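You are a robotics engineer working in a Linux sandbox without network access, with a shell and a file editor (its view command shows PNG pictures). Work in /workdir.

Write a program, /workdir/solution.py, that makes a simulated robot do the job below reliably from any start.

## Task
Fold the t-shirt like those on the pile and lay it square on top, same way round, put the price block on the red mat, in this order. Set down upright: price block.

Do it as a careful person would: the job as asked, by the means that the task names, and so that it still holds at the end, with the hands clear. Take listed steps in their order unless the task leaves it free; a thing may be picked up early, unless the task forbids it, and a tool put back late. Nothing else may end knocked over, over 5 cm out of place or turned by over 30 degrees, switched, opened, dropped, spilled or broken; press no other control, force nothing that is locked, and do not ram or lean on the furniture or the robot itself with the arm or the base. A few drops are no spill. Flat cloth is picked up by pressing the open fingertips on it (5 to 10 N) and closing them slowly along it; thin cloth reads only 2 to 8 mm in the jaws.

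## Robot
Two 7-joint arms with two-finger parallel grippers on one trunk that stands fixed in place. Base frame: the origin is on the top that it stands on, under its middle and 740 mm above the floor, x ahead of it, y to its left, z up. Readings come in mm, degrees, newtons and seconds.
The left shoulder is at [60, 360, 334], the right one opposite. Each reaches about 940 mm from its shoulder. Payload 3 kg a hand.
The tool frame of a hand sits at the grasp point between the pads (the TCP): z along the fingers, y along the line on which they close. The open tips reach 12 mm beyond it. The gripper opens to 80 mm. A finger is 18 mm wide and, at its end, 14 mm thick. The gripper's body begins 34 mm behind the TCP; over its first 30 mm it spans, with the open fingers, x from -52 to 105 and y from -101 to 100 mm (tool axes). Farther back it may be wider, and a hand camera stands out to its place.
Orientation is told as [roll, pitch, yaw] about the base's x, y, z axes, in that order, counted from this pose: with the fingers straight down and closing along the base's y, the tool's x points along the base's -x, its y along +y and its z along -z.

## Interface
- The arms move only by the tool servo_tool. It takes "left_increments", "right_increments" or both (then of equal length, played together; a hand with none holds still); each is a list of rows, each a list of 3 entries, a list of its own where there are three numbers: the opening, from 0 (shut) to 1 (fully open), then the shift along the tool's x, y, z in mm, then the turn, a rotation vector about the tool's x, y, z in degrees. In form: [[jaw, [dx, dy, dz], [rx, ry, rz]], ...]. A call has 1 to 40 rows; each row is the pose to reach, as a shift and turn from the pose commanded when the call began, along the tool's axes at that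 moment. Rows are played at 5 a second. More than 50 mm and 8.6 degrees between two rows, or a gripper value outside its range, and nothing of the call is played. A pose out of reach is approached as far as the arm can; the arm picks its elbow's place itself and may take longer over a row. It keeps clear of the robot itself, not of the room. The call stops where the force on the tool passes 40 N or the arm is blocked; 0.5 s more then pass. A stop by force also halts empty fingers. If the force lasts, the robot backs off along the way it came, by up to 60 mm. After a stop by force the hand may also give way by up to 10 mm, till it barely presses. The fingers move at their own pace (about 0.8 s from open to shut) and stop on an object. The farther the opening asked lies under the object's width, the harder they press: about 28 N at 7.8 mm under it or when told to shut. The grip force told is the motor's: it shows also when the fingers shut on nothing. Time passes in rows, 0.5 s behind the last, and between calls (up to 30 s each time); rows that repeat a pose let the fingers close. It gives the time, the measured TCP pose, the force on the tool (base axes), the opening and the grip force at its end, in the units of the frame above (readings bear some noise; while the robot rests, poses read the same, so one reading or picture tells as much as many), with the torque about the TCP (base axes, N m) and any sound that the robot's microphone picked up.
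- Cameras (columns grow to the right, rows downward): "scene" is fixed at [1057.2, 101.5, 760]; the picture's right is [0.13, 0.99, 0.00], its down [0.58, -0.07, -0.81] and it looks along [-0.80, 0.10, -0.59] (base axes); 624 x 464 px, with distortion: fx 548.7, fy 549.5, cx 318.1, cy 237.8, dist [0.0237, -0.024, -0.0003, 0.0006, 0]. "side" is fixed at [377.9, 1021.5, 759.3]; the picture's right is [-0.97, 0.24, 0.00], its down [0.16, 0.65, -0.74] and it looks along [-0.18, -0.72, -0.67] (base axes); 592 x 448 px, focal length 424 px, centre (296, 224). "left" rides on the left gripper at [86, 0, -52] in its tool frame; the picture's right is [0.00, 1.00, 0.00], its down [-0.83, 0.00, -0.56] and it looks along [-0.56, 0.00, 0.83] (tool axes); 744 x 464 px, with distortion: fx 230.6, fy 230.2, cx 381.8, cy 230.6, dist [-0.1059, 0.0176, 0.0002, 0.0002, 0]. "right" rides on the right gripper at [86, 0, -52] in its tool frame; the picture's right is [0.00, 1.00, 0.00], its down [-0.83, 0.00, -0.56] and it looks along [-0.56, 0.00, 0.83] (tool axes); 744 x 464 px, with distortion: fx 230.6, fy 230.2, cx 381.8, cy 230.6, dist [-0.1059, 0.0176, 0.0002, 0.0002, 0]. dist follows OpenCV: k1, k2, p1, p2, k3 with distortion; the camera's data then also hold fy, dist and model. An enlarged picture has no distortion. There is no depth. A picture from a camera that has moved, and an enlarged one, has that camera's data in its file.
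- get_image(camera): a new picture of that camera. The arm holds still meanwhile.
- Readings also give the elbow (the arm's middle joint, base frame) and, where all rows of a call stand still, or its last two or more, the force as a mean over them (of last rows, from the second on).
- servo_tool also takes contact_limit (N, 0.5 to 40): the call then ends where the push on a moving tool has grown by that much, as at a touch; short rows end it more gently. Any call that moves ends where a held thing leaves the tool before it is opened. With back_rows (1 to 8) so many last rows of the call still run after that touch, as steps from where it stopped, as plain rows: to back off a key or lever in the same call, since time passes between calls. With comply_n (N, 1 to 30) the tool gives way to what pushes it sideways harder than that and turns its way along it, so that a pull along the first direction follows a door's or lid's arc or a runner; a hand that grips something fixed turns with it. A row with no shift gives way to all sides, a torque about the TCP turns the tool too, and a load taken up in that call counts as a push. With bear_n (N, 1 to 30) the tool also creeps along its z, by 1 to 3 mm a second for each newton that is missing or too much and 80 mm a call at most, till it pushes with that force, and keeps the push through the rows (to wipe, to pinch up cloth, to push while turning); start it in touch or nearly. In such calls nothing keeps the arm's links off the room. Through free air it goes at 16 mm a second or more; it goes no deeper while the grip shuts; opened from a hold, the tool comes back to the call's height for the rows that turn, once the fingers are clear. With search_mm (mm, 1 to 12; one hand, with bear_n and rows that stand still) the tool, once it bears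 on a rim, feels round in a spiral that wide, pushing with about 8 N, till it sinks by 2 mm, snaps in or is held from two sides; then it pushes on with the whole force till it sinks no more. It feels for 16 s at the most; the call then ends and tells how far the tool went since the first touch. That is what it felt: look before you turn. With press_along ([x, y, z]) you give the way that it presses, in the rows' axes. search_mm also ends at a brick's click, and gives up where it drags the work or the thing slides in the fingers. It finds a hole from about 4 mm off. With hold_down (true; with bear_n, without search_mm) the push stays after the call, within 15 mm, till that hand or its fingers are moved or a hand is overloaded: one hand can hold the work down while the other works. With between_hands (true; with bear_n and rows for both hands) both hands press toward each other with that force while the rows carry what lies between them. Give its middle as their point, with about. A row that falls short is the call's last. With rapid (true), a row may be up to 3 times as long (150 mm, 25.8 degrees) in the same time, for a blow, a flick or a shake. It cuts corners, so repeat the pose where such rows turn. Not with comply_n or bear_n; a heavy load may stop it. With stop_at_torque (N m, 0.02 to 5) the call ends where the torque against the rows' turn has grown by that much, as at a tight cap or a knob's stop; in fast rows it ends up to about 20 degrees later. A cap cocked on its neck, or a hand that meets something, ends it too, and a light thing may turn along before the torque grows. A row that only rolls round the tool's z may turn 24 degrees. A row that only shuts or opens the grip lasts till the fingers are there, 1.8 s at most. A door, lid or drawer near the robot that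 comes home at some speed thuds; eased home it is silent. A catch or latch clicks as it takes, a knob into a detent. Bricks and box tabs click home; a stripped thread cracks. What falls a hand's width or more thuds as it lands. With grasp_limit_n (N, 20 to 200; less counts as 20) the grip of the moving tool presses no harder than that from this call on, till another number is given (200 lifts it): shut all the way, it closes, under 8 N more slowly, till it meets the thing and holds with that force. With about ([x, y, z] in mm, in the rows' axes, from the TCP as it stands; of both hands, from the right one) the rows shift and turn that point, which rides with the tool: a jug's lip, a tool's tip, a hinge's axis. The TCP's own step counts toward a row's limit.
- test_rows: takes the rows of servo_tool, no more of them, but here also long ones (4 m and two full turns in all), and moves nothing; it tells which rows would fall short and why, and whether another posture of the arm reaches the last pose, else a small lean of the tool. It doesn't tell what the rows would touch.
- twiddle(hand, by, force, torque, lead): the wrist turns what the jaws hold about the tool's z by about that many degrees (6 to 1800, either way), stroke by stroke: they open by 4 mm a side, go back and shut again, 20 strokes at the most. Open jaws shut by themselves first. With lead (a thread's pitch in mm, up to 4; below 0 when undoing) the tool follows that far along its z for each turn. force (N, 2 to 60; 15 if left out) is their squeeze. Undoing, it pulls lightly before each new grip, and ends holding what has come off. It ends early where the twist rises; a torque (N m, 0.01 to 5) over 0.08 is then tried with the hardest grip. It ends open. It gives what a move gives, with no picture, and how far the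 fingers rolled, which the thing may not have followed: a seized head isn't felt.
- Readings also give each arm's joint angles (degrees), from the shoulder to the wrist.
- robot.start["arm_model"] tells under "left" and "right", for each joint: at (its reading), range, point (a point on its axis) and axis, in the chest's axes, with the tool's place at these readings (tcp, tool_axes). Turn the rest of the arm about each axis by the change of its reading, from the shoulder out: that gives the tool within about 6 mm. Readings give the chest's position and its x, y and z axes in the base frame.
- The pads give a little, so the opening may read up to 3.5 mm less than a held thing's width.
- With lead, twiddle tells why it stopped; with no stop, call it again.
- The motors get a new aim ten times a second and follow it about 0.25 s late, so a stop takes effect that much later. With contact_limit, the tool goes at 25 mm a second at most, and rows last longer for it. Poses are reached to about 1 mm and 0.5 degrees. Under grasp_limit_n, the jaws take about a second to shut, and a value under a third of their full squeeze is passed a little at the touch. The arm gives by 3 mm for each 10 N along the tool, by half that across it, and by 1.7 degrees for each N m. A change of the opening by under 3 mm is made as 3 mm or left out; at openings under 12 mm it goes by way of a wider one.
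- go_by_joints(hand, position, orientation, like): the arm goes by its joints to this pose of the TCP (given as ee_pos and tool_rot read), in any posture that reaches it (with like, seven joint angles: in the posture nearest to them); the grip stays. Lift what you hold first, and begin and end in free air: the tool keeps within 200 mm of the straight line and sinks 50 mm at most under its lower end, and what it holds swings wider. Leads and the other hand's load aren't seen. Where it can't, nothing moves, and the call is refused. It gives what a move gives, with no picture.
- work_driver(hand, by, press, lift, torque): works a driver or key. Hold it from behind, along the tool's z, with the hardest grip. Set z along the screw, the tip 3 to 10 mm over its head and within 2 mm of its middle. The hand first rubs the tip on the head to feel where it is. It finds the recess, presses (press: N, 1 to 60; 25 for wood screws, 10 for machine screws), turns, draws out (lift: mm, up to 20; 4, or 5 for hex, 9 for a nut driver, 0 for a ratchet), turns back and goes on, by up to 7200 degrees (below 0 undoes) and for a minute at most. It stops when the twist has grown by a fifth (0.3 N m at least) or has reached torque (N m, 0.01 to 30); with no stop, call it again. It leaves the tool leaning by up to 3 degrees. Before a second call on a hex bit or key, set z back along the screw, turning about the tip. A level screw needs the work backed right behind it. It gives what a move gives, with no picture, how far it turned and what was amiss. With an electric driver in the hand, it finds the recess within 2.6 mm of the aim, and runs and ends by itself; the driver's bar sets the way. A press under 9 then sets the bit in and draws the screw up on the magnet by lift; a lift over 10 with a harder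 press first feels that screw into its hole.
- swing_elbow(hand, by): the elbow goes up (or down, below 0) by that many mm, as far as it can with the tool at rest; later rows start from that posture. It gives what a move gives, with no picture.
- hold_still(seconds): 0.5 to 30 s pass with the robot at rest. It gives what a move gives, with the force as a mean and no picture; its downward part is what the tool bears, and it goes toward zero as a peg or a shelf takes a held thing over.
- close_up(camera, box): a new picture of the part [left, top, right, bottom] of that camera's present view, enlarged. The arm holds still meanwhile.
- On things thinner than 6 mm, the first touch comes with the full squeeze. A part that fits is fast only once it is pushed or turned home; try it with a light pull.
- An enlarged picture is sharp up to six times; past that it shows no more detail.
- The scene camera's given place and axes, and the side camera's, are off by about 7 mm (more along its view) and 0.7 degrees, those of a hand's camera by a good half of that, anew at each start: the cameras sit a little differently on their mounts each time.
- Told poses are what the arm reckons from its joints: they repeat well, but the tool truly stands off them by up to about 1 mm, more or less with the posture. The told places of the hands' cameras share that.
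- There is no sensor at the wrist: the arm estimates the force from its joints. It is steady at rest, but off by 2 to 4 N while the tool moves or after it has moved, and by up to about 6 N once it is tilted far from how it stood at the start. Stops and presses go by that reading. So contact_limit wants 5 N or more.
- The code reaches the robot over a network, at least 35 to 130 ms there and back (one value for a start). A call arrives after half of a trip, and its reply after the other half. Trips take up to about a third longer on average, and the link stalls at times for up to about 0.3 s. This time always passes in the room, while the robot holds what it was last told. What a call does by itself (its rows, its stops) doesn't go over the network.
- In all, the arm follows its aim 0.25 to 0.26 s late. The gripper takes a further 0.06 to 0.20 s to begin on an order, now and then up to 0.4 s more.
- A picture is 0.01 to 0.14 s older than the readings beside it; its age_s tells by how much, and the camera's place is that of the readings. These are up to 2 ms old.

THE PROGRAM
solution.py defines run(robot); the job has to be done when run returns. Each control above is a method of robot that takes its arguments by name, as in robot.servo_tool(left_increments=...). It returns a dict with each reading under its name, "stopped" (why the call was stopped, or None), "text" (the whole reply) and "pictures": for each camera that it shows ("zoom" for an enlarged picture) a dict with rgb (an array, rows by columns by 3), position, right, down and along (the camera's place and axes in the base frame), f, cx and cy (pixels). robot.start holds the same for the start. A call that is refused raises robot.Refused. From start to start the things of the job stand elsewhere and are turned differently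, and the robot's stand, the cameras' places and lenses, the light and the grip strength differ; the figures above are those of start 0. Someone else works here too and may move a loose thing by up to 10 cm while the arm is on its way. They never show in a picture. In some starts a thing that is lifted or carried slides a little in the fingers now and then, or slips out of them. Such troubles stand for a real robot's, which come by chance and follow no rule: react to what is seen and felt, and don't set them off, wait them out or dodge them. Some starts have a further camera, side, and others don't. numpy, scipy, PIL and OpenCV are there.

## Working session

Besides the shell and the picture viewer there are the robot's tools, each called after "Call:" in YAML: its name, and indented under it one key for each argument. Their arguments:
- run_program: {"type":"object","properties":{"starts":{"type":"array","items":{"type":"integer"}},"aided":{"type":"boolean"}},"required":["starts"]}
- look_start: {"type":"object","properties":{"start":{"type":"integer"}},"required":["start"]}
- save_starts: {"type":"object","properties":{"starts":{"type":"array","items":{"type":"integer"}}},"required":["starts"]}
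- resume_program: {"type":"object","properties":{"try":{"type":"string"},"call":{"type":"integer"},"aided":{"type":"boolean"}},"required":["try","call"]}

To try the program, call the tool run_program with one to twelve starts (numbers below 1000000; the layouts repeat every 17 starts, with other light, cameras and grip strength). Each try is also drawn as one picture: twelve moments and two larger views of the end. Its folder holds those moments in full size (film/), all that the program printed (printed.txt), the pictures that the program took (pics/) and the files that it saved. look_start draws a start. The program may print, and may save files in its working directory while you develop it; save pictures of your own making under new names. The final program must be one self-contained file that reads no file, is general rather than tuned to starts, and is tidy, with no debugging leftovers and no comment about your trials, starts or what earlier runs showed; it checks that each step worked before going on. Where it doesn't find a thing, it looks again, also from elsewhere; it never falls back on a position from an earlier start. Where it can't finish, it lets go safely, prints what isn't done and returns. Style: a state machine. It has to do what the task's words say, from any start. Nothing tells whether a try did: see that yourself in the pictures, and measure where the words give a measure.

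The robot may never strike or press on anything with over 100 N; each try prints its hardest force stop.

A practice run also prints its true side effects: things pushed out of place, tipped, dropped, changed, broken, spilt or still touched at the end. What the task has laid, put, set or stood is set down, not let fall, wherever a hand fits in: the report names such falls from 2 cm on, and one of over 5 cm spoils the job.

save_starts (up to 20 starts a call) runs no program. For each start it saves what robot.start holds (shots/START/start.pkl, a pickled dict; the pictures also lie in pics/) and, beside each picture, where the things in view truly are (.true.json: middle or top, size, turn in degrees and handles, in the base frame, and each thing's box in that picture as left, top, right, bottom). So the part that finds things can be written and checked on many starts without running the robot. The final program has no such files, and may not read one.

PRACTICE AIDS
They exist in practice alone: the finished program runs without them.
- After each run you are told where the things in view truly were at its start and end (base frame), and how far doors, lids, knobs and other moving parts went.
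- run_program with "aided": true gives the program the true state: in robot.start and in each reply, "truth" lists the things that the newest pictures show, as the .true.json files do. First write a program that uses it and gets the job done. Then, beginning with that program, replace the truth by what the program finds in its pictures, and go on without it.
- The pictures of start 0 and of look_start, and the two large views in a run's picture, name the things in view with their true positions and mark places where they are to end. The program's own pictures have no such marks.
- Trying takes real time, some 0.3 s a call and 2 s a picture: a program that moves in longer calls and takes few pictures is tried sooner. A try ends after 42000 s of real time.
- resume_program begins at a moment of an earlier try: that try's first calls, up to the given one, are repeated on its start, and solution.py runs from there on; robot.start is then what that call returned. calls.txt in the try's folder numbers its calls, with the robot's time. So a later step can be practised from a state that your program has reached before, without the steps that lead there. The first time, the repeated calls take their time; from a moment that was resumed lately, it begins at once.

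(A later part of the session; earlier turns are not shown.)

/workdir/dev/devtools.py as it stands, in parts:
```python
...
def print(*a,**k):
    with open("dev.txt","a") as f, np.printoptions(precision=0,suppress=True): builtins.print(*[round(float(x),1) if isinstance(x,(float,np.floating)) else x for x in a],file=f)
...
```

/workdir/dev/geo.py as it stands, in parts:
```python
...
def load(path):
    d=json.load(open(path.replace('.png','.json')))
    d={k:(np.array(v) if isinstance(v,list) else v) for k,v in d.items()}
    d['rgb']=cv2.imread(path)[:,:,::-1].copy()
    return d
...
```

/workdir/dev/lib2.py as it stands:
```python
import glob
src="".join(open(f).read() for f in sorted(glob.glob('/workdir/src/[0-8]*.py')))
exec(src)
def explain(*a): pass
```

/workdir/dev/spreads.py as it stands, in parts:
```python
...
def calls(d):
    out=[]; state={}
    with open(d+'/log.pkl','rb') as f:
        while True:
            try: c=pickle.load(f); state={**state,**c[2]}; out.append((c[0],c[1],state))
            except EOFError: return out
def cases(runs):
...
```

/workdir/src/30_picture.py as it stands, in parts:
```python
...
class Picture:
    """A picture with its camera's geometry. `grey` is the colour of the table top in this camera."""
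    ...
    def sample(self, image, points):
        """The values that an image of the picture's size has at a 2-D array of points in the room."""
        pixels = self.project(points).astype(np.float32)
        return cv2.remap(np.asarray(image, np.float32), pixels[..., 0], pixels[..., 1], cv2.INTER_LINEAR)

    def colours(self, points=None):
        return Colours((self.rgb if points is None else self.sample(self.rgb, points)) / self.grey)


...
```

View /tmp/s.png

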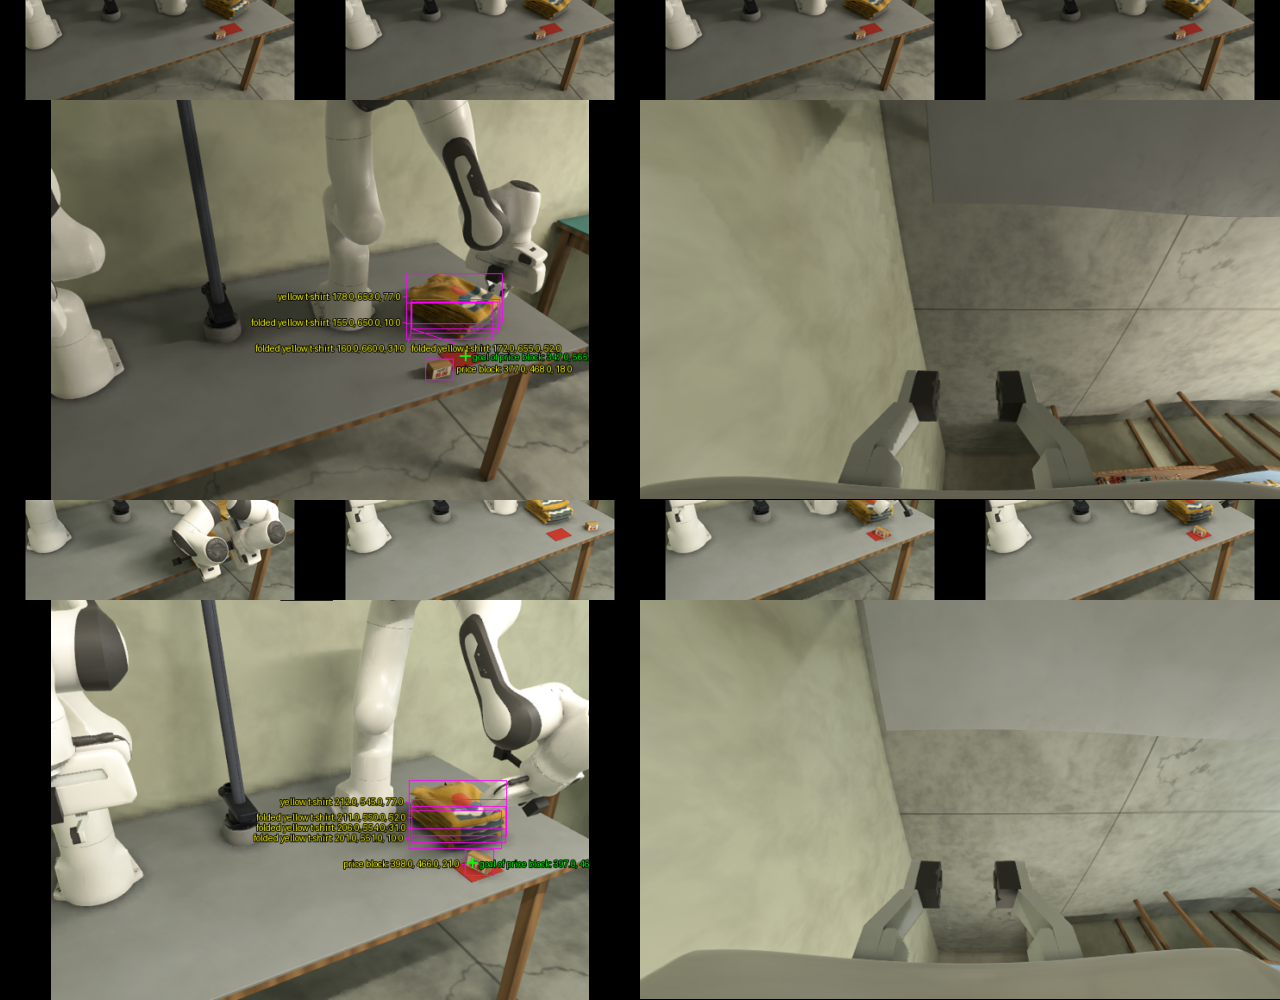

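```bash
cd /workdir && for s in 0 3 4 5 7 8; do echo "=== $s"; awk '/STATE fold_in_half/{p=1} p' runs/031_start$s/dev.txt | grep '^  truth\|^STATE\|^packet\|^strip\|^offset' | grep -v 'clear_front\|slide_tray\|put_block' | cut -c1-150 | uniq | head -22; done 2>&1 | head -130; grep -n "radius, end" dev/old_50_job.py
```

```text
=== 0
STATE fold_in_half call 89
  truth [[74, -26, 23], [93, 42, 30], [400, -23, 19], [382, 45, 22]] [453, -10, -11] 40 0.4
strip [47.  7.] -4.2 417.6 [60. 71. 69. 72. 74. 75. 77. 78. 83. 83. 86. 82.] [58. 69. 70. 74. 73. 77. 76. 75. 75. 74. 72. 69.]
  truth [[322, -32, 23], [343, 36, 28], [464, -27, 156], [444, 33, 127]] [507, -12, 201] 229 0.2
STATE check_packet call 102
  truth [[320, -28, 17], [340, 38, 15], [299, -24, 20], [293, 14, 10]] [235, 3, 8] 45 0.2
packet [343.  -9.] -3.5 242.4 165.1 [-81.  80.] full 82.8 sun [-0. 13.] 2272.0 creased 9.3
STATE fetch_tray call 136
  truth [[320, -28, 17], [340, 38, 15], [299, -24, 20], [293, 14, 10]] [235, 3, 8] 45 0.2
STATE load_tray call 151
  truth [[187, 211, 154], [171, 269, 150], [175, 208, 132], [184, 241, 118]] [154, 241, 87] 313 0.1
  truth [[296, 206, 31], [292, 266, 37], [267, 207, 26], [262, 244, 27]] [227, 237, 7] 66 0.3
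  truth [[296, 206, 31], [291, 265, 37], [267, 207, 26], [261, 244, 26]] [226, 237, 7] 57 0.3
packet [346. 233.] 4.5 268.1 187.1 [-92.  87.] full 71.5 sun [-19.  11.] 2348.0 creased 2.4
  truth [[296, 206, 31], [291, 265, 37], [267, 207, 26], [261, 244, 26]] [226, 237, 7] 57 0.3
STATE return_tray call 170
  truth [[293, 205, 178], [286, 264, 183], [265, 206, 170], [258, 242, 169]] [231, 234, 140] 213 0.3
  truth [[48, 533, 177], [28, 589, 181], [20, 528, 169], [5, 562, 167]] [-17, 548, 137] 213 0.2
  truth [[41, 533, 78], [19, 587, 83], [15, 528, 65], [-1, 561, 62]] [-24, 553, 41] 143 0.2
STATE push_tray_home call 183
  truth [[17, 529, 72], [-3, 584, 77], [-12, 524, 66], [-28, 556, 61]] [-50, 543, 37] 98 0.2
STATE square_shirt call 187
=== 3
STATE fold_in_half call 74
  truth [[58, -14, 19], [71, 27, 32], [422, -11, 12], [393, 61, 16]] [444, -2, -28] 39 0.4
strip [52. -8.] 0.2 406.2 [72. 75. 75. 77. 77. 77. 77. 76. 76. 76. 76. 72.] [75. 76. 76. 76. 76. 76. 78. 79. 79. 79. 77. 73.]
  truth [[290, -19, 21], [304, 23, 31], [464, -8, 179], [421, 39, 148]] [490, 3, 175] 213 0.2
STATE check_packet call 87
  truth [[290, -12, 8], [299, 19, 16], [263, -6, 15], [272, -44, 6]] [216, -5, 13] 42 0.2
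packet [331. -15.] 1.0 239.1 161.7 [-79.  78.] full 82.6 sun [3. 6.] 2096.0 creased 12.6
STATE fetch_tray call 121
  truth [[290, -12, 8], [299, 19, 16], [263, -6, 15], [272, -44, 6]] [216, -5, 13] 42 0.2
STATE load_tray call 136
  truth [[197, 210, 138], [165, 261, 152], [162, 233, 121], [189, 204, 125]] [139, 237, 82] 314 0.1
  truth [[289, 212, 23], [289, 260, 39], [255, 231, 23], [274, 201, 23]] [221, 227, 2] 62 0.3
  truth [[289, 212, 23], [288, 260, 40], [254, 231, 22], [274, 201, 22]] [220, 228, 2] 59 0.3
packet [340. 222.] 0.0 252.0 174.0 [-87.  85.] full 76.8 sun [-15.   8.] 2340.0 creased 8.8
  truth [[289, 212, 23], [288, 260, 40], [254, 231, 22], [274, 201, 22]] [220, 228, 2] 59 0.3
STATE return_tray call 155
  truth [[287, 212, 171], [283, 260, 184], [252, 231, 166], [273, 201, 168]] [227, 226, 136] 211 0.2
  truth [[124, 627, 170], [104, 671, 183], [86, 633, 164], [115, 612, 167]] [65, 621, 134] 210 0.3
  truth [[118, 625, 71], [95, 669, 86], [80, 632, 60], [110, 610, 66]] [66, 630, 43] 141 0.2
STATE push_tray_home call 168
  truth [[96, 615, 65], [75, 660, 79], [55, 620, 63], [87, 600, 63]] [46, 611, 32] 100 0.3
STATE square_shirt call 173
=== 4
STATE fold_in_half call 82
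  truth [[67, -22, 7], [87, 32, 26], [406, 65, 15], [381, 73, 32]] [448, 52, -20] 41 0.4
strip [50. -6.] 7.6 420.5 [64. 78. 77. 79. 80. 79. 79. 76. 73. 75. 72. 68.] [70. 75. 79. 80. 78. 79. 80. 78. 79. 78. 76. 70.]
  truth [[316, 14, 7], [338, 68, 26], [418, 124, 62], [438, -33, 91]] [498, 54, 185] 224 0.2
STATE check_packet call 95
  truth [[316, 11, 6], [333, 64, 16], [328, 93, 8], [305, -25, 9]] [237, 15, 14] 49 0.2
packet [341.  32.] 7.5 252.0 167.1 [-80.  80.] full 83.7 sun [-1.  2.] 2248.0 creased 9.9
  truth [[316, 11, 6], [333, 64, 16], [328, 93, 8], [305, -25, 9]] [237, 15, 14] 49 0.2
STATE start_over call 101
  truth [[316, 11, 6], [333, 64, 16], [328, 93, 8], [305, -25, 9]] [237, 15, 14] 49 0.2
STATE take_tip call 108
  truth [[360, -148, 345], [433, -57, 303], [306, -78, 419], [346, -131, 595]] [334, -144, 637] 704 0.1
STATE spread_hem call 116
STATE take_tip call 119
  truth [[392, 160, 405], [358, 141, 698], [310, 158, 361], [400, 107, 197]] [290, 144, 271] 707 0.1
STATE take_tip call 128
  truth [[392, 160, 405], [358, 141, 698], [309, 158, 362], [398, 109, 196]] [291, 144, 271] 707 0.1
STATE spread_hem call 137
STATE take_tip call 140
  truth [[369, -194, 340], [315, -78, 172], [353, -122, 192], [356, -155, 659]] [289, -168, 411] 682 0.1
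  truth [[402, -161, 340], [281, -125, 173], [339, -126, 192], [366, -143, 659]] [329, -202, 411] 682 0.1
STATE spread_hem call 154
=== 5
STATE fold_in_half call 92
  truth [[116, -29, 17], [120, 24, 16], [460, 4, 23], [437, 46, 26]] [499, 2, -31] 37 0.4
strip [103.  -4.] 0.8 409.3 [69. 76. 78. 81. 81. 78. 78. 75. 75. 74. 72. 65.] [72. 77. 79. 80. 80. 79. 79. 80. 78. 77. 73.  0.]
  truth [[354, -27, 17], [358, 24, 16], [504, 4, 147], [469, 23, 126]] [538, 3, 175] 215 0.2
STATE check_packet call 105
  truth [[355, -19, 9], [358, 22, 9], [352, 6, 23], [345, 27, 7]] [315, 2, 39] 47 0.2
packet [397.  -7.] 1.0 223.6 166.5 [-81.  80.] full 91.1 sun [-10.   6.] 2328.0 creased 7.3
STATE fetch_tray call 123
  truth [[355, -19, 9], [358, 22, 9], [352, 6, 23], [345, 27, 7]] [315, 2, 39] 47 0.2
STATE load_tray call 138
  truth [[253, 204, 129], [260, 254, 127], [245, 240, 124], [256, 259, 113]] [207, 230, 66] 298 0.1
  truth [[343, 211, 29], [342, 245, 29], [328, 240, 30], [324, 256, 22]] [266, 229, 17] 66 0.3
  truth [[343, 210, 28], [341, 244, 29], [328, 239, 30], [324, 256, 22]] [265, 228, 12] 57 0.3
packet [389. 231.] 2.0 262.6 180.4 [-87.  84.] full 83.7 sun [-20.   2.] 2440.0 creased 5.7
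  truth [[343, 210, 28], [341, 244, 29], [328, 239, 30], [324, 256, 22]] [265, 228, 12] 57 0.3
STATE return_tray call 155
  truth [[338, 210, 36], [336, 244, 35], [322, 239, 35], [321, 256, 26]] [263, 228, 7] 86 0.3
  truth [[401, 214, 45], [398, 249, 42], [388, 244, 36], [394, 261, 30]] [334, 232, 2] 156 0.2
=== 7
STATE fold_in_half call 79
  truth [[103, -40, 14], [122, 7, 16], [451, 13, 27], [421, 52, 27]] [502, 21, 7] 37 0.4
strip [105.  -6.] 4.6 413.9 [76. 79. 80. 82. 81. 80. 79. 78. 77. 77. 74. 67.] [77. 78. 81. 82. 81. 80. 80. 81. 82. 83. 84. 48.]
  truth [[334, -17, 14], [354, 31, 16], [512, 5, 143], [481, 43, 111]] [533, 26, 200] 217 0.2
STATE check_packet call 92
  truth [[334, -16, 10], [354, 31, 10], [366, -13, 28], [360, -7, 13]] [308, 4, 2] 48 0.2
packet [395.  19.] 4.5 228.6 172.2 [-85.  83.] full 80.6 sun [3. 6.] 2240.0 creased 3.5
STATE fetch_tray call 110
  truth [[334, -16, 10], [354, 31, 10], [366, -13, 28], [360, -7, 13]] [308, 4, 2] 48 0.2
STATE load_tray call 125
  truth [[252, 234, 121], [232, 307, 119], [234, 245, 140], [250, 246, 150]] [210, 264, 93] 300 0.1
  truth [[332, 231, 28], [321, 293, 28], [329, 247, 28], [358, 243, 32]] [298, 258, 14] 68 0.3
  truth [[332, 230, 28], [320, 292, 28], [329, 247, 27], [358, 243, 32]] [298, 258, 13] 62 0.3
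packet [396. 261.] 0.0 242.0 182.0 [-91.  87.] full 85.5 sun [-9.  3.] 2232.0 creased 1.4
  truth [[332, 230, 28], [320, 292, 28], [329, 247, 27], [358, 243, 32]] [298, 258, 13] 62 0.3
STATE return_tray call 144
  truth [[328, 231, 173], [315, 293, 172], [325, 248, 172], [353, 244, 179]] [296, 259, 153] 211 0.3
  truth [[69, 565, 167], [81, 627, 166], [73, 582, 167], [97, 568, 175]] [52, 602, 146] 209 0.3
  truth [[64, 567, 71], [75, 628, 67], [67, 583, 70], [90, 570, 83]] [46, 603, 47] 140 0.3
STATE push_tray_home call 157
  truth [[47, 570, 69], [57, 632, 69], [50, 587, 68], [75, 573, 74]] [28, 607, 49] 103 0.3
STATE square_shirt call 161
=== 8
STATE fold_in_half call 81
  truth [[115, -34, 33], [146, 44, 20], [464, -3, 17], [425, 51, 29]] [496, 9, -25] 42 0.4
strip [106.  -8.] 5.7 408.4 [ 0. 76. 76. 81. 81. 80. 76. 72. 69. 65. 60. 52.] [73. 76. 78. 79. 79. 80. 82. 83. 85. 86. 86.  0.]
  truth [[118, -36, 33], [150, 43, 20], [469, -3, 16], [429, 46, 30]] [510, 3, 2] 42 0.4
STATE fold_in_half call 93
  truth [[118, -36, 33], [150, 43, 20], [468, -3, 16], [428, 47, 30]] [502, 7, -25] 42 0.4
strip [110.  -7.] 4.8 403.7 [ 0. 76. 77. 80. 81. 80. 77. 76. 71. 69. 66. 57.] [73. 77. 78. 79. 78. 81. 82. 83. 84. 83. 82.  0.]
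  truth [[342, -35, 35], [368, 47, 20], [516, -4, 157], [487, 54, 123]] [553, 3, 185] 202 0.2
STATE check_packet call 106
  truth [[338, -28, 20], [373, 40, 17], [353, -14, 24], [363, 36, 17]] [299, -15, 30] 50 0.2
packet [398.   3.] 6.0 223.3 172.3 [-81.  84.] full 88.0 sun [11.  3.] 2112.0 creased 7.4
STATE fetch_tray call 140
  truth [[338, -28, 20], [373, 40, 17], [353, -14, 24], [363, 36, 17]] [299, -15, 30] 50 0.2
STATE load_tray call 155
  truth [[247, 218, 107], [252, 285, 159], [239, 235, 121], [246, 282, 143]] [209, 239, 79] 299 0.1
  truth [[320, 218, 31], [374, 276, 38], [325, 233, 41], [355, 274, 40]] [296, 237, 10] 64 0.2
  truth [[319, 217, 29], [373, 276, 39], [324, 232, 39], [354, 274, 39]] [295, 236, 7] 62 0.2
packet [398. 241.] -1.5 233.4 179.7 [-88.  87.] full 85.8 sun [-4.  3.] 2288.0 creased 0.7
```

```bash
cd /workdir && cat dev/crop.py; ls runs/031_start8/pics | grep png | tail -32 | tr '\n' ' '; python3 - <<'EOF'
import sys; sys.path.insert(0,'/workdir/dev')
from spreads import calls
cs=calls('/workdir/runs/031_start8')
for t in cs[-1][2]['truth']: print(t)
EOF
```

```text
"""crop.py RUN idx... [c=(x,y,z)] [r=mm]: crops of the fixed cameras' pictures round a place"""
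import sys,glob
from geo import *
ims=[]; n=4; c=(350,0,100); r=230; px=360
for a in sys.argv[1:]:
    if '=' in a: exec(a); continue
    if '_start' in a: d=sorted(glob.glob('/workdir/runs/'+a+'*'))[0]; continue
    for f in sorted(glob.glob(d+'/pics/%03d_*.png'%int(a))):
        p=load(f); u=project(p,np.array(c,float)); s=r*p['f']/((np.array(c)-p['position'])@p['along'])
        k=px/(2*s); M=np.array([[k,0,px/2-k*u[0]],[0,k,px/2-k*u[1]]])
        im=cv2.warpAffine(p['rgb'],M,(px,px),flags=cv2.INTER_CUBIC)
        cv2.putText(im,d.split('/')[-1].replace('_start','/')+' '+f.split('/')[-1][:-4],(5,im.shape[0]-8),0,0.45,(255,0,255),1); ims.append(im)
save('/tmp/s.png',tile(ims,min(n,len(ims))))
185_left.png 192_scene.png 193_side.png 195_scene.png 196_side.png 201_left.png 202_scene.png 203_side.png 208_scene.png 209_side.png 211_scene.png 212_side.png 214_scene.png 215_side.png 219_scene.png 220_side.png 222_left.png 223_scene.png 224_side.png 234_left.png 235_scene.png 236_side.png 238_left.png 240_left.png 243_left.png 253_left.png 255_left.png 258_left.png 268_left.png 270_left.png 271_scene.png 272_side.png {'name': 'yellow t-shirt', 'centre': [212.0, 545.0, 77.0], 'corners': [[320.0, 620.0, 70.0], [119.0, 633.0, 75.0], [108.0, 461.0, 74.0], [303.0, 454.0, 73.0]], 'top_z': 103.0, 'own_corners': [[126.0, 523.0, 73.0], [192.0, 583.0, 77.0], [147.0, 541.0, 87.0], [175.0, 581.0, 82.0]], 'lies_open': 0.25, 'neck': [123.0, 548.0, 64.0]}
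{'name': 'price block', 'centre': [398.0, 466.0, 21.0], 'size': [56.0, 28.0, 36.0], 'yaw': 17.0, 'tilt': 0, 'foot_top_z': [3.0, 39.0]}
{'name': 'red mat', 'top': [397.0, 465.0, 3.0], 'size': [100.0, 70.0], 'yaw': 90.0}
{'name': 'folded yellow t-shirt', 'centre': [211.0, 550.0, 52.0], 'size': [189.0, 229.0, 21.0], 'yaw': 88.0, 'tilt': 0, 'foot_top_z': [42.0, 62.0]}
{'name': 'folded yellow t-shirt', 'centre': [206.0, 554.0, 31.0], 'size': [189.0, 229.0, 21.0], 'yaw': 88.0, 'tilt': 0, 'foot_top_z': [18.0, 43.0]}
{'name': 'folded yellow t-shirt', 'centre': [201.0, 551.0, 10.0], 'size': [189.0, 229.0, 21.0], 'yaw': 86.0, 'tilt': 0, 'foot_top_z': [-2.0, 22.0]}
```

```bash
cd /workdir && for s in 5 7 0; do echo "=== $s"; awk '/STATE load_tray/{p=1} /STATE push_tray/{p=0} p' runs/031_start$s/dev.txt | grep '^  #\|^  T\|^STATE\|SETB' | cut -c1-190 | tail -$((s==5?24:14)); done; grep -A3 'STATE load_tray' -B3 runs/031_start5/dev.txt | grep '^  T'; cd dev; ls ../runs/031_start5/pics | grep png | tail -12 | tr '\n' ' '
```

```text
=== 5
STATE load_tray call 138
  #139 go_by t=305 (+4.1, real 3) L [538, 68, 39] [-63, -6, -78] F[0, 0, -1] gap 80.1/0.0 
  #140 go_by t=308 (+3.5, real 2) R [537, -74, 40] [62, 0, 91] F[0, 1, 1] gap 39.6/0.1 
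  #141 servo t=310 (+1.7, real 1) L [493, 68, 13] [-62, -6, -79] F[2, 0, -1] gap 80.1/0.0 R [495, -75, 14] [62, 0, 91] F[2, 1, -1] gap 79.5/0.0 
  #142 servo t=312 (+2.4, real 51) L [493, 68, 14] [-62, -6, -79] F[1, 0, 0] gap 6.6/22.6 R [495, -75, 14] [62, 0, 91] F[0, 1, 0] gap 7.5/17.1 
  #143 servo t=318 (+6.0, real 130) L [248, 299, 279] [-30, 0, -90] F[1, -1, 0] gap 6.0/20.1 R [248, 154, 279] [16, -15, 86] F[0, 1, -2] gap 7.2/15.5 
  T [415, 231, 10] y88.0 t0| [171, 579, 31] y109.0 t0| [167, 570, 10] y106.0 t0|
  #146 servo t=324 (+5.8, real 98) L [477, 299, 48] [-45, 0, -90] F[0, 0, 0] gap 6.0/20.5 R [476, 155, 49] [46, -11, 79] F[-3, 1, -1] gap 7.2/15.1 
  T [415, 231, 10] y88.0 t0| [167, 570, 10] y106.0 t0| [171, 579, 31] y109.0 t0|
  #149 servo t=327 (+3.0, real 28) L [527, 299, 161] [-30, 0, -90] F[0, 0, -1] gap 27.9/0.1 R [529, 154, 162] [31, -13, 82] F[-1, 1, -1] gap 28.2/0.0 
  #150 go_by t=330 (+2.9, real 2) R [459, -360, 360] [0, 0, 0] F[0, 1, 2] gap 28.2/0.1 
  #151 go_by t=333 (+2.5, real 2) L [462, 228, 399] [0, 34, 0] F[0, 3, -1] gap 27.9/0.0 
  #152 servo t=334 (+1.6, real 1) L [462, 229, 399] [0, 34, 0] F[0, 2, -2] gap 80.1/0.0 
  T [415, 231, 10] y89.0 t0|
STATE return_tray call 155
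  #156 go_by t=338 (+3.4, real 2) L [570, 228, 124] [-75, 0, -90] F[0, 1, -1] gap 80.1/0.0 
  #157 servo t=341 (+3.3, real 9) L [506, 229, 52] [-78, 0, -90] F[0, 1, -5] gap 80.1/0.1 
  #158 servo t=347 (+6.0, real 73) L [506, 229, 56] [-79, 0, -90] F[0, 2, 6] gap 21.6/45.2 
SETBACK return_tray the fingers do not hold the tray alone
  T [411, 231, 34] y88.0 t12|
  #161 servo t=349 (+2.2, real 20) L [506, 229, 56] [-79, 0, -90] F[1, 0, -2] gap 45.3/0.1 
  #162 servo t=351 (+1.7, real 16) L [555, 229, 150] [-78, 0, -90] F[0, 0, -4] gap 45.3/0.5 
  T [471, 234, 77] y87.0 t38|
=== 7
  #140 go_by t=315 (+3.0, real 2) L [464, 254, 399] [0, 34, 0] F[-1, -1, 2] gap 28.4/0.0 
  #141 servo t=317 (+1.4, real 1) L [464, 254, 399] [0, 34, 0] F[0, -2, 2] gap 79.9/0.0 
  T [415, 257, 10] y89.0 t0|
STATE return_tray call 144
  #145 go_by t=320 (+3.1, real 2) L [572, 254, 124] [-75, 0, -90] F[0, 0, 3] gap 79.9/0.1 
  #146 servo t=323 (+3.2, real 10) L [507, 254, 51] [-78, 0, -90] F[-1, -1, 2] gap 79.9/0.0 
  #147 servo t=325 (+1.9, real 28) L [507, 254, 52] [-78, 0, -90] F[-1, 0, 2] gap 12.9/41.1 
  #148 servo t=327 (+2.6, real 31) L [513, 255, 169] [-86, 0, -90] F[-1, 0, 2] gap 12.9/40.9 
  T [413, 257, 162] y89.0 t4|
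  #151 servo t=332 (+5.1, real 57) L [251, 517, 168] [-86, 0, -112] F[0, -1, 2] gap 12.9/40.5 
  T [160, 557, 159] y67.0 t6| [137, 572, 31] y69.0 t0| [130, 566, 10] y66.0 t0|
  #154 servo t=335 (+2.3, real 21) L [242, 520, 107] [-75, 0, -112] F[0, 0, 4] gap 12.5/40.7 
  T [155, 558, 78] y67.0 t16| [137, 572, 31] y69.0 t0| [130, 566, 10] y66.0 t0|
  #157 servo t=341 (+5.8, real 53) L [298, 497, 179] [-50, 0, -112] F[-1, -2, 3] gap 79.5/0.1 
=== 0
  #166 go_by t=351 (+3.0, real 2) L [417, 228, 399] [0, 34, 0] F[-1, 0, 2] gap 28.5/0.1 
  #167 servo t=352 (+1.3, real 1) L [417, 228, 399] [0, 34, 0] F[0, -1, 2] gap 79.9/0.0 
  T [372, 230, 10] y89.0 t0|
STATE return_tray call 170
  #171 go_by t=356 (+3.2, real 2) L [526, 228, 124] [-75, 0, -90] F[1, 1, 3] gap 79.9/0.1 
  #172 servo t=359 (+3.1, real 10) L [460, 228, 52] [-78, 0, -90] F[1, 0, 1] gap 79.9/0.0 
  #173 servo t=361 (+2.0, real 21) L [460, 228, 52] [-78, 0, -90] F[1, 0, 2] gap 13.3/27.4 
  #174 servo t=363 (+2.6, real 27) L [466, 228, 170] [-86, 0, -90] F[0, 0, 1] gap 13.3/28.3 
  T [371, 229, 163] y89.0 t4|
  #177 servo t=369 (+5.9, real 75) L [214, 594, 170] [-86, 0, -77] F[0, -2, 1] gap 13.3/28.2 
  T [121, 575, 163] y102.0 t4| [86, 571, 31] y104.0 t0| [81, 563, 10] y101.0 t0|
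  #180 servo t=371 (+2.3, real 27) L [205, 593, 108] [-74, 0, -77] F[0, 1, 2] gap 13.3/28.0 
  T [116, 575, 82] y102.0 t16| [86, 571, 31] y104.0 t0| [81, 563, 10] y101.0 t0|
  #183 servo t=377 (+5.3, real 54) L [264, 606, 181] [-50, 0, -78] F[2, 1, 1] gap 79.9/0.1 
  T [419, 229, 10] y89.0 t0|
168_left.png 175_scene.png 176_side.png 178_scene.png 179_side.png 184_left.png 185_scene.png 186_side.png 190_scene.png 191_side.png 194_scene.png 195_side.png 
```

```bash
cd /workdir && python3 - <<'EOF'
import sys; sys.path.insert(0,'/workdir/dev')
from spreads import calls
import numpy as np
cs=calls('/workdir/runs/031_start8')
for n,(name,kw,r) in enumerate(cs):
    if n>=203 or 112<n<127:
        b=[t for t in r.get('truth',[]) if t['name']=='price block']
        print(n+1,name[:5],np.round(r['left_ee_pos']),np.round(r['left_tool_rot']),r['left_finger_gap'],np.round(r['left_contact_force']),b and (b[0]['centre'],b[0]['yaw'],b[0]['tilt']),(r.get('stopped') or '')[:50])
EOF
```

```text
114 get_i [414. 625. 399.] [ 0. 34.  0.] 80.0 [-0.  0.  2.] ([396.0, 600.0, 18.0], 73.0, 0) 
115 go_by [438. 601. 199.] [ 0. 34.  0.] 80.0 [1. 2. 2.] ([396.0, 600.0, 18.0], 73.0, 0) 
116 get_i [438. 601. 199.] [ 0. 34.  0.] 80.0 [1. 2. 2.] ([396.0, 600.0, 18.0], 73.0, 0) 
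117 go_by [396. 601. 140.] [  0.  20. -16.] 80.0 [0. 1. 1.] ([396.0, 600.0, 18.0], 73.0, 0) 
118 servo [396. 601. 139.] [  0.  20. -16.] 80.0 [-0.  2.  1.] ([396.0, 600.0, 18.0], 73.0, 0) 
119 get_i [396. 601. 139.] [  0.  20. -16.] 80.0 [-0.  2.  1.] ([396.0, 600.0, 18.0], 73.0, 0) 
120 servo [396. 602.  62.] [ -0.  20. -16.] 80.0 [-2.  1.  1.] ([396.0, 600.0, 18.0], 73.0, 0) 
121 servo [396. 601.  19.] [  0.  20. -16.] 80.0 [-2. -1.  3.] ([396.0, 600.0, 18.0], 73.0, 0) 
122 servo [396. 601.  19.] [  0.  20. -16.] 56.0 [-2. -1.  3.] ([396.0, 601.0, 18.0], 74.0, 0) 
123 servo [431. 641.  33.] [  0.  20. -16.] 56.0 [1. 0. 2.] ([431.0, 642.0, 32.0], 74.0, 0) 
124 servo [432. 642.  19.] [  0.  20. -16.] 56.0 [2. 0. 1.] ([432.0, 642.0, 18.0], 74.0, 0) stopped in row 1 (left hand): the force on the too
125 servo [431. 640. 140.] [  0.  20. -16.] 73.9 [-2.  0.  0.] ([432.0, 642.0, 18.0], 74.0, 0) 
126 go_by [306. 546. 399.] [-0. 34.  0.] 73.9 [1. 2. 0.] ([432.0, 642.0, 18.0], 74.0, 0) 
127 servo [306. 546. 399.] [-0. 34.  0.] 80.0 [ 1.  1. -0.] ([432.0, 642.0, 18.0], 74.0, 0) 
204 get_i [255. 545. 398.] [ 0. 34.  0.] 79.8 [-1.  1.  2.] ([432.0, 642.0, 18.0], 74.0, 0) 
205 go_by [474. 644. 399.] [ 0. 34. -0.] 79.8 [-0.  1.  1.] ([432.0, 642.0, 18.0], 74.0, 0) 
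206 get_i [474. 644. 399.] [ 0. 34. -0.] 79.8 [-0.  1.  1.] ([432.0, 642.0, 18.0], 74.0, 0) 
207 go_by [474. 643. 198.] [-0. 34.  0.] 79.8 [0. 2. 0.] ([432.0, 642.0, 18.0], 74.0, 0) 
208 get_i [474. 643. 198.] [-0. 34.  0.] 79.8 [0. 2. 0.] ([432.0, 642.0, 18.0], 74.0, 0) 
209 go_by [432. 643. 140.] [  -0.  -20. -104.] 79.8 [-0.  1.  2.] ([432.0, 642.0, 18.0], 74.0, 0) 
210 servo [433. 643. 140.] [  -0.  -20. -104.] 59.7 [ 0.  1. -0.] ([432.0, 642.0, 18.0], 74.0, 0) 
211 get_i [433. 643. 140.] [  -0.  -20. -104.] 59.7 [ 0.  1. -0.] ([432.0, 642.0, 18.0], 74.0, 0) 
212 servo [433. 643.  61.] [  -0.  -20. -104.] 59.7 [ 0.  0. -1.] ([432.0, 642.0, 18.0], 74.0, 0) 
213 servo [433. 643.  20.] [  -0.  -20. -104.] 59.7 [1. 0. 0.] ([432.0, 642.0, 18.0], 74.0, 0) 
214 servo [433. 643.  20.] [  -0.  -20. -104.] 28.1 [1. 0. 1.] ([433.0, 642.0, 18.0], 76.0, 0) 
215 servo [398. 466.  34.] [   0.  -20. -164.] 28.1 [-0.  1.  1.] ([410.0, 469.0, 21.0], 16.0, 0) 
216 servo [397. 465.  34.] [   0.  -20. -164.] 28.1 [1. 1. 2.] ([410.0, 469.0, 21.0], 16.0, 0) stopped in row 1 (left hand): the force on the too
217 servo [397. 465. 140.] [   0.  -20. -164.] 46.1 [-1.  1.  1.] ([410.0, 469.0, 21.0], 16.0, 0) 
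218 go_by [440. 466. 399.] [ 0. 34.  0.] 46.1 [-1.  2.  3.] ([410.0, 469.0, 21.0], 16.0, 0) 
219 servo [440. 466. 399.] [ 0. 34.  0.] 80.0 [-1.  2.  2.] ([410.0, 469.0, 21.0], 16.0, 0) 
220 get_i [440. 466. 399.] [ 0. 34.  0.] 80.0 [-1.  2.  2.] ([410.0, 469.0, 21.0], 16.0, 0) 
221 go_by [453. 469. 199.] [ 0. 34.  0.] 80.0 [-0. -0.  2.] ([410.0, 469.0, 21.0], 16.0, 0) 
222 get_i [453. 469. 199.] [ 0. 34.  0.] 80.0 [-0. -0.  2.] ([410.0, 469.0, 21.0], 16.0, 0) 
223 go_by [410. 470. 140.] [  -0.  -20. -163.] 80.0 [1. 2. 0.] ([410.0, 469.0, 21.0], 16.0, 0) 
224 servo [410. 470. 140.] [  -0.  -20. -163.] 60.0 [1. 1. 1.] ([410.0, 469.0, 21.0], 16.0, 0) 
225 get_i [410. 470. 140.] [  -0.  -20. -163.] 60.0 [1. 1. 1.] ([410.0, 469.0, 21.0], 16.0, 0) 
226 servo [410. 470.  62.] [  -0.  -20. -163.] 60.0 [0. 0. 2.] ([410.0, 469.0, 21.0], 16.0, 0) 
227 servo [410. 470.  20.] [  -0.  -20. -163.] 60.0 [2. 2. 2.] ([410.0, 469.0, 21.0], 16.0, 0) 
228 servo [410. 470.  20.] [  -0.  -20. -163.] 28.1 [2. 2. 3.] ([410.0, 470.0, 21.0], 17.0, 0) 
229 servo [398. 466.  34.] [  -0.  -20. -163.] 28.1 [-0.  2. -0.] ([398.0, 466.0, 35.0], 17.0, 0) 
230 servo [397. 466.  20.] [  -0.  -20. -163.] 28.1 [0. 1. 1.] ([398.0, 466.0, 21.0], 17.0, 0) 
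231 servo [398. 465. 140.] [  -0.  -20. -163.] 46.1 [1. 0. 1.] ([398.0, 466.0, 21.0], 17.0, 0) 
232 go_by [439. 466. 399.] [-0. 34. -0.] 46.1 [2. 2. 1.] ([398.0, 466.0, 21.0], 17.0, 0) 
233 servo [439. 466. 399.] [-0. 34. -0.] 80.0 [2. 2. 2.] ([398.0, 466.0, 21.0], 17.0, 0) 
234 get_i [439. 466. 399.] [-0. 34. -0.] 80.0 [2. 2. 2.] ([398.0, 466.0, 21.0], 17.0, 0) 
235 go_by [441. 467. 199.] [-0. 34.  0.] 80.0 [0. 1. 0.] ([398.0, 466.0, 21.0], 17.0, 0) 
236 get_i [441. 467. 199.] [-0. 34.  0.] 80.0 [0. 1. 0.] ([398.0, 466.0, 21.0], 17.0, 0) 
237 get_i [441. 467. 199.] [-0. 34.  0.] 80.0 [0. 1. 0.] ([398.0, 466.0, 21.0], 17.0, 0) 
238 get_i [441. 467. 199.] [-0. 34.  0.] 80.0 [0. 1. 0.] ([398.0, 466.0, 21.0], 17.0, 0) 
```

```bash
cd /workdir/dev && cat > hangcheck.py <<'EOF'
from lib2 import *
import sys
from geo import load
from spreads import cases
for d,f,L,R,t in cases(sys.argv[1:]):
    p=Picture(load(f)); m=(L+R)/2; m[2]=min(L[2],R[2]); cloth=p.colours().cloth
    c=np.array(t['own_corners']); s='/'.join(("h0","h1","s2","s3")[np.linalg.norm(c-h,axis=1).argmin()] for h in (R,L))
    out=[]
    for depth in (220,245,270):
        x,y=np.meshgrid(np.arange(-40,41,10),np.arange(-110,111,10))
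        pts=m+np.dstack([x,y,np.full(x.shape,-depth)])
        v=(p.sample(cloth,pts)>0.5)
        out.append('%d: best %.2f mid %.2f'%(depth,v.mean(0).max(),v[:,4].mean()))
    print(d.split('/')[-1].replace('_start',' ').ljust(7),s,*out,'hem',(c[:2]-m).astype(int).tolist())
EOF
python3 hangcheck.py 031 017; python3 crop.py 031_start8 223 224 235 236 "c=(212,545,70)" r=150 px=380 031_start3 "c=(175,653,70)" 207 208 218 219
```

```text
031 0   s3/s2 220: best 1.00 mid 1.00 245: best 1.00 mid 1.00 270: best 1.00 mid 1.00 hem [[-3, -177, -273], [-6, 117, -305]]
031 1   s3/h1 220: best 1.00 mid 1.00 245: best 1.00 mid 1.00 270: best 1.00 mid 0.83 hem [[-22, 23, -190], [10, 191, 14]]
031 1   h0/s2 220: best 0.00 mid 0.00 245: best 0.00 mid 0.00 270: best 0.00 mid 0.00 hem [[1, -179, 0], [3, -93, -191]]
031 1   h0/s2 220: best 0.00 mid 0.00 245: best 0.00 mid 0.00 270: best 0.00 mid 0.00 hem [[0, -177, 0], [-50, 8, -51]]
031 1   h0/s2 220: best 0.13 mid 0.09 245: best 0.00 mid 0.00 270: best 0.00 mid 0.00 hem [[0, -177, -1], [23, -95, -210]]
031 2   s3/h1 220: best 1.00 mid 1.00 245: best 1.00 mid 1.00 270: best 1.00 mid 1.00 hem [[-9, 31, -176], [18, 197, 19]]
031 2   h0/s2 220: best 0.87 mid 0.65 245: best 0.78 mid 0.57 270: best 0.74 mid 0.61 hem [[-8, -111, -51], [26, -9, -128]]
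031 3   s3/s2 220: best 1.00 mid 1.00 245: best 1.00 mid 1.00 270: best 1.00 mid 1.00 hem [[51, -179, -274], [8, 114, -289]]
031 4   s3/s2 220: best 1.00 mid 1.00 245: best 1.00 mid 1.00 270: best 1.00 mid 0.91 hem [[-18, -182, -259], [-7, 117, -307]]
031 4   s3/s2 220: best 1.00 mid 0.61 245: best 1.00 mid 0.57 270: best 1.00 mid 0.48 hem [[-43, -97, -344], [-8, 186, -273]]
031 5   s3/s2 220: best 1.00 mid 0.91 245: best 1.00 mid 0.87 270: best 1.00 mid 0.87 hem [[10, -181, -267], [-17, 109, -305]]
031 7   s3/s2 220: best 1.00 mid 0.96 245: best 0.96 mid 0.96 270: best 0.96 mid 0.96 hem [[-10, -185, -270], [-10, 108, -306]]
031 8   s3/s2 220: best 1.00 mid 1.00 245: best 1.00 mid 1.00 270: best 1.00 mid 1.00 hem [[4, -182, -269], [-11, 108, -309]]
017 0   s3/s2 220: best 1.00 mid 0.96 245: best 1.00 mid 0.96 270: best 0.96 mid 0.96 hem [[-23, -179, -270], [0, 112, -305]]
017 1   s3/s2 220: best 1.00 mid 1.00 245: best 1.00 mid 1.00 270: best 1.00 mid 0.96 hem [[-6, -189, -267], [-1, 96, -316]]
017 10  s3/h1 220: best 0.00 mid 0.00 245: best 0.00 mid 0.00 270: best 0.00 mid 0.00 hem [[-73, 65, -91], [0, 182, 43]]
017 13  s3/s2 220: best 0.96 mid 0.96 245: best 0.96 mid 0.91 270: best 0.96 mid 0.91 hem [[6, -184, -257], [-13, 105, -300]]
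017 3   s3/s2 220: best 1.00 mid 0.96 245: best 1.00 mid 0.96 270: best 1.00 mid 0.74 hem [[-12, -188, -257], [-23, 104, -295]]
017 4   s3/h1 220: best 0.00 mid 0.00 245: best 0.00 mid 0.00 270: best 0.00 mid 0.00 hem [[-41, 49, -138], [6, 183, 41]]
017 5   s3/s2 220: best 1.00 mid 0.96 245: best 1.00 mid 0.91 270: best 1.00 mid 0.91 hem [[6, -179, -276], [-3, 110, -316]]
017 8   s3/s2 220: best 1.00 mid 1.00 245: best 1.00 mid 1.00 270: best 1.00 mid 1.00 hem [[-1, -179, -267], [-6, 114, -303]]
```

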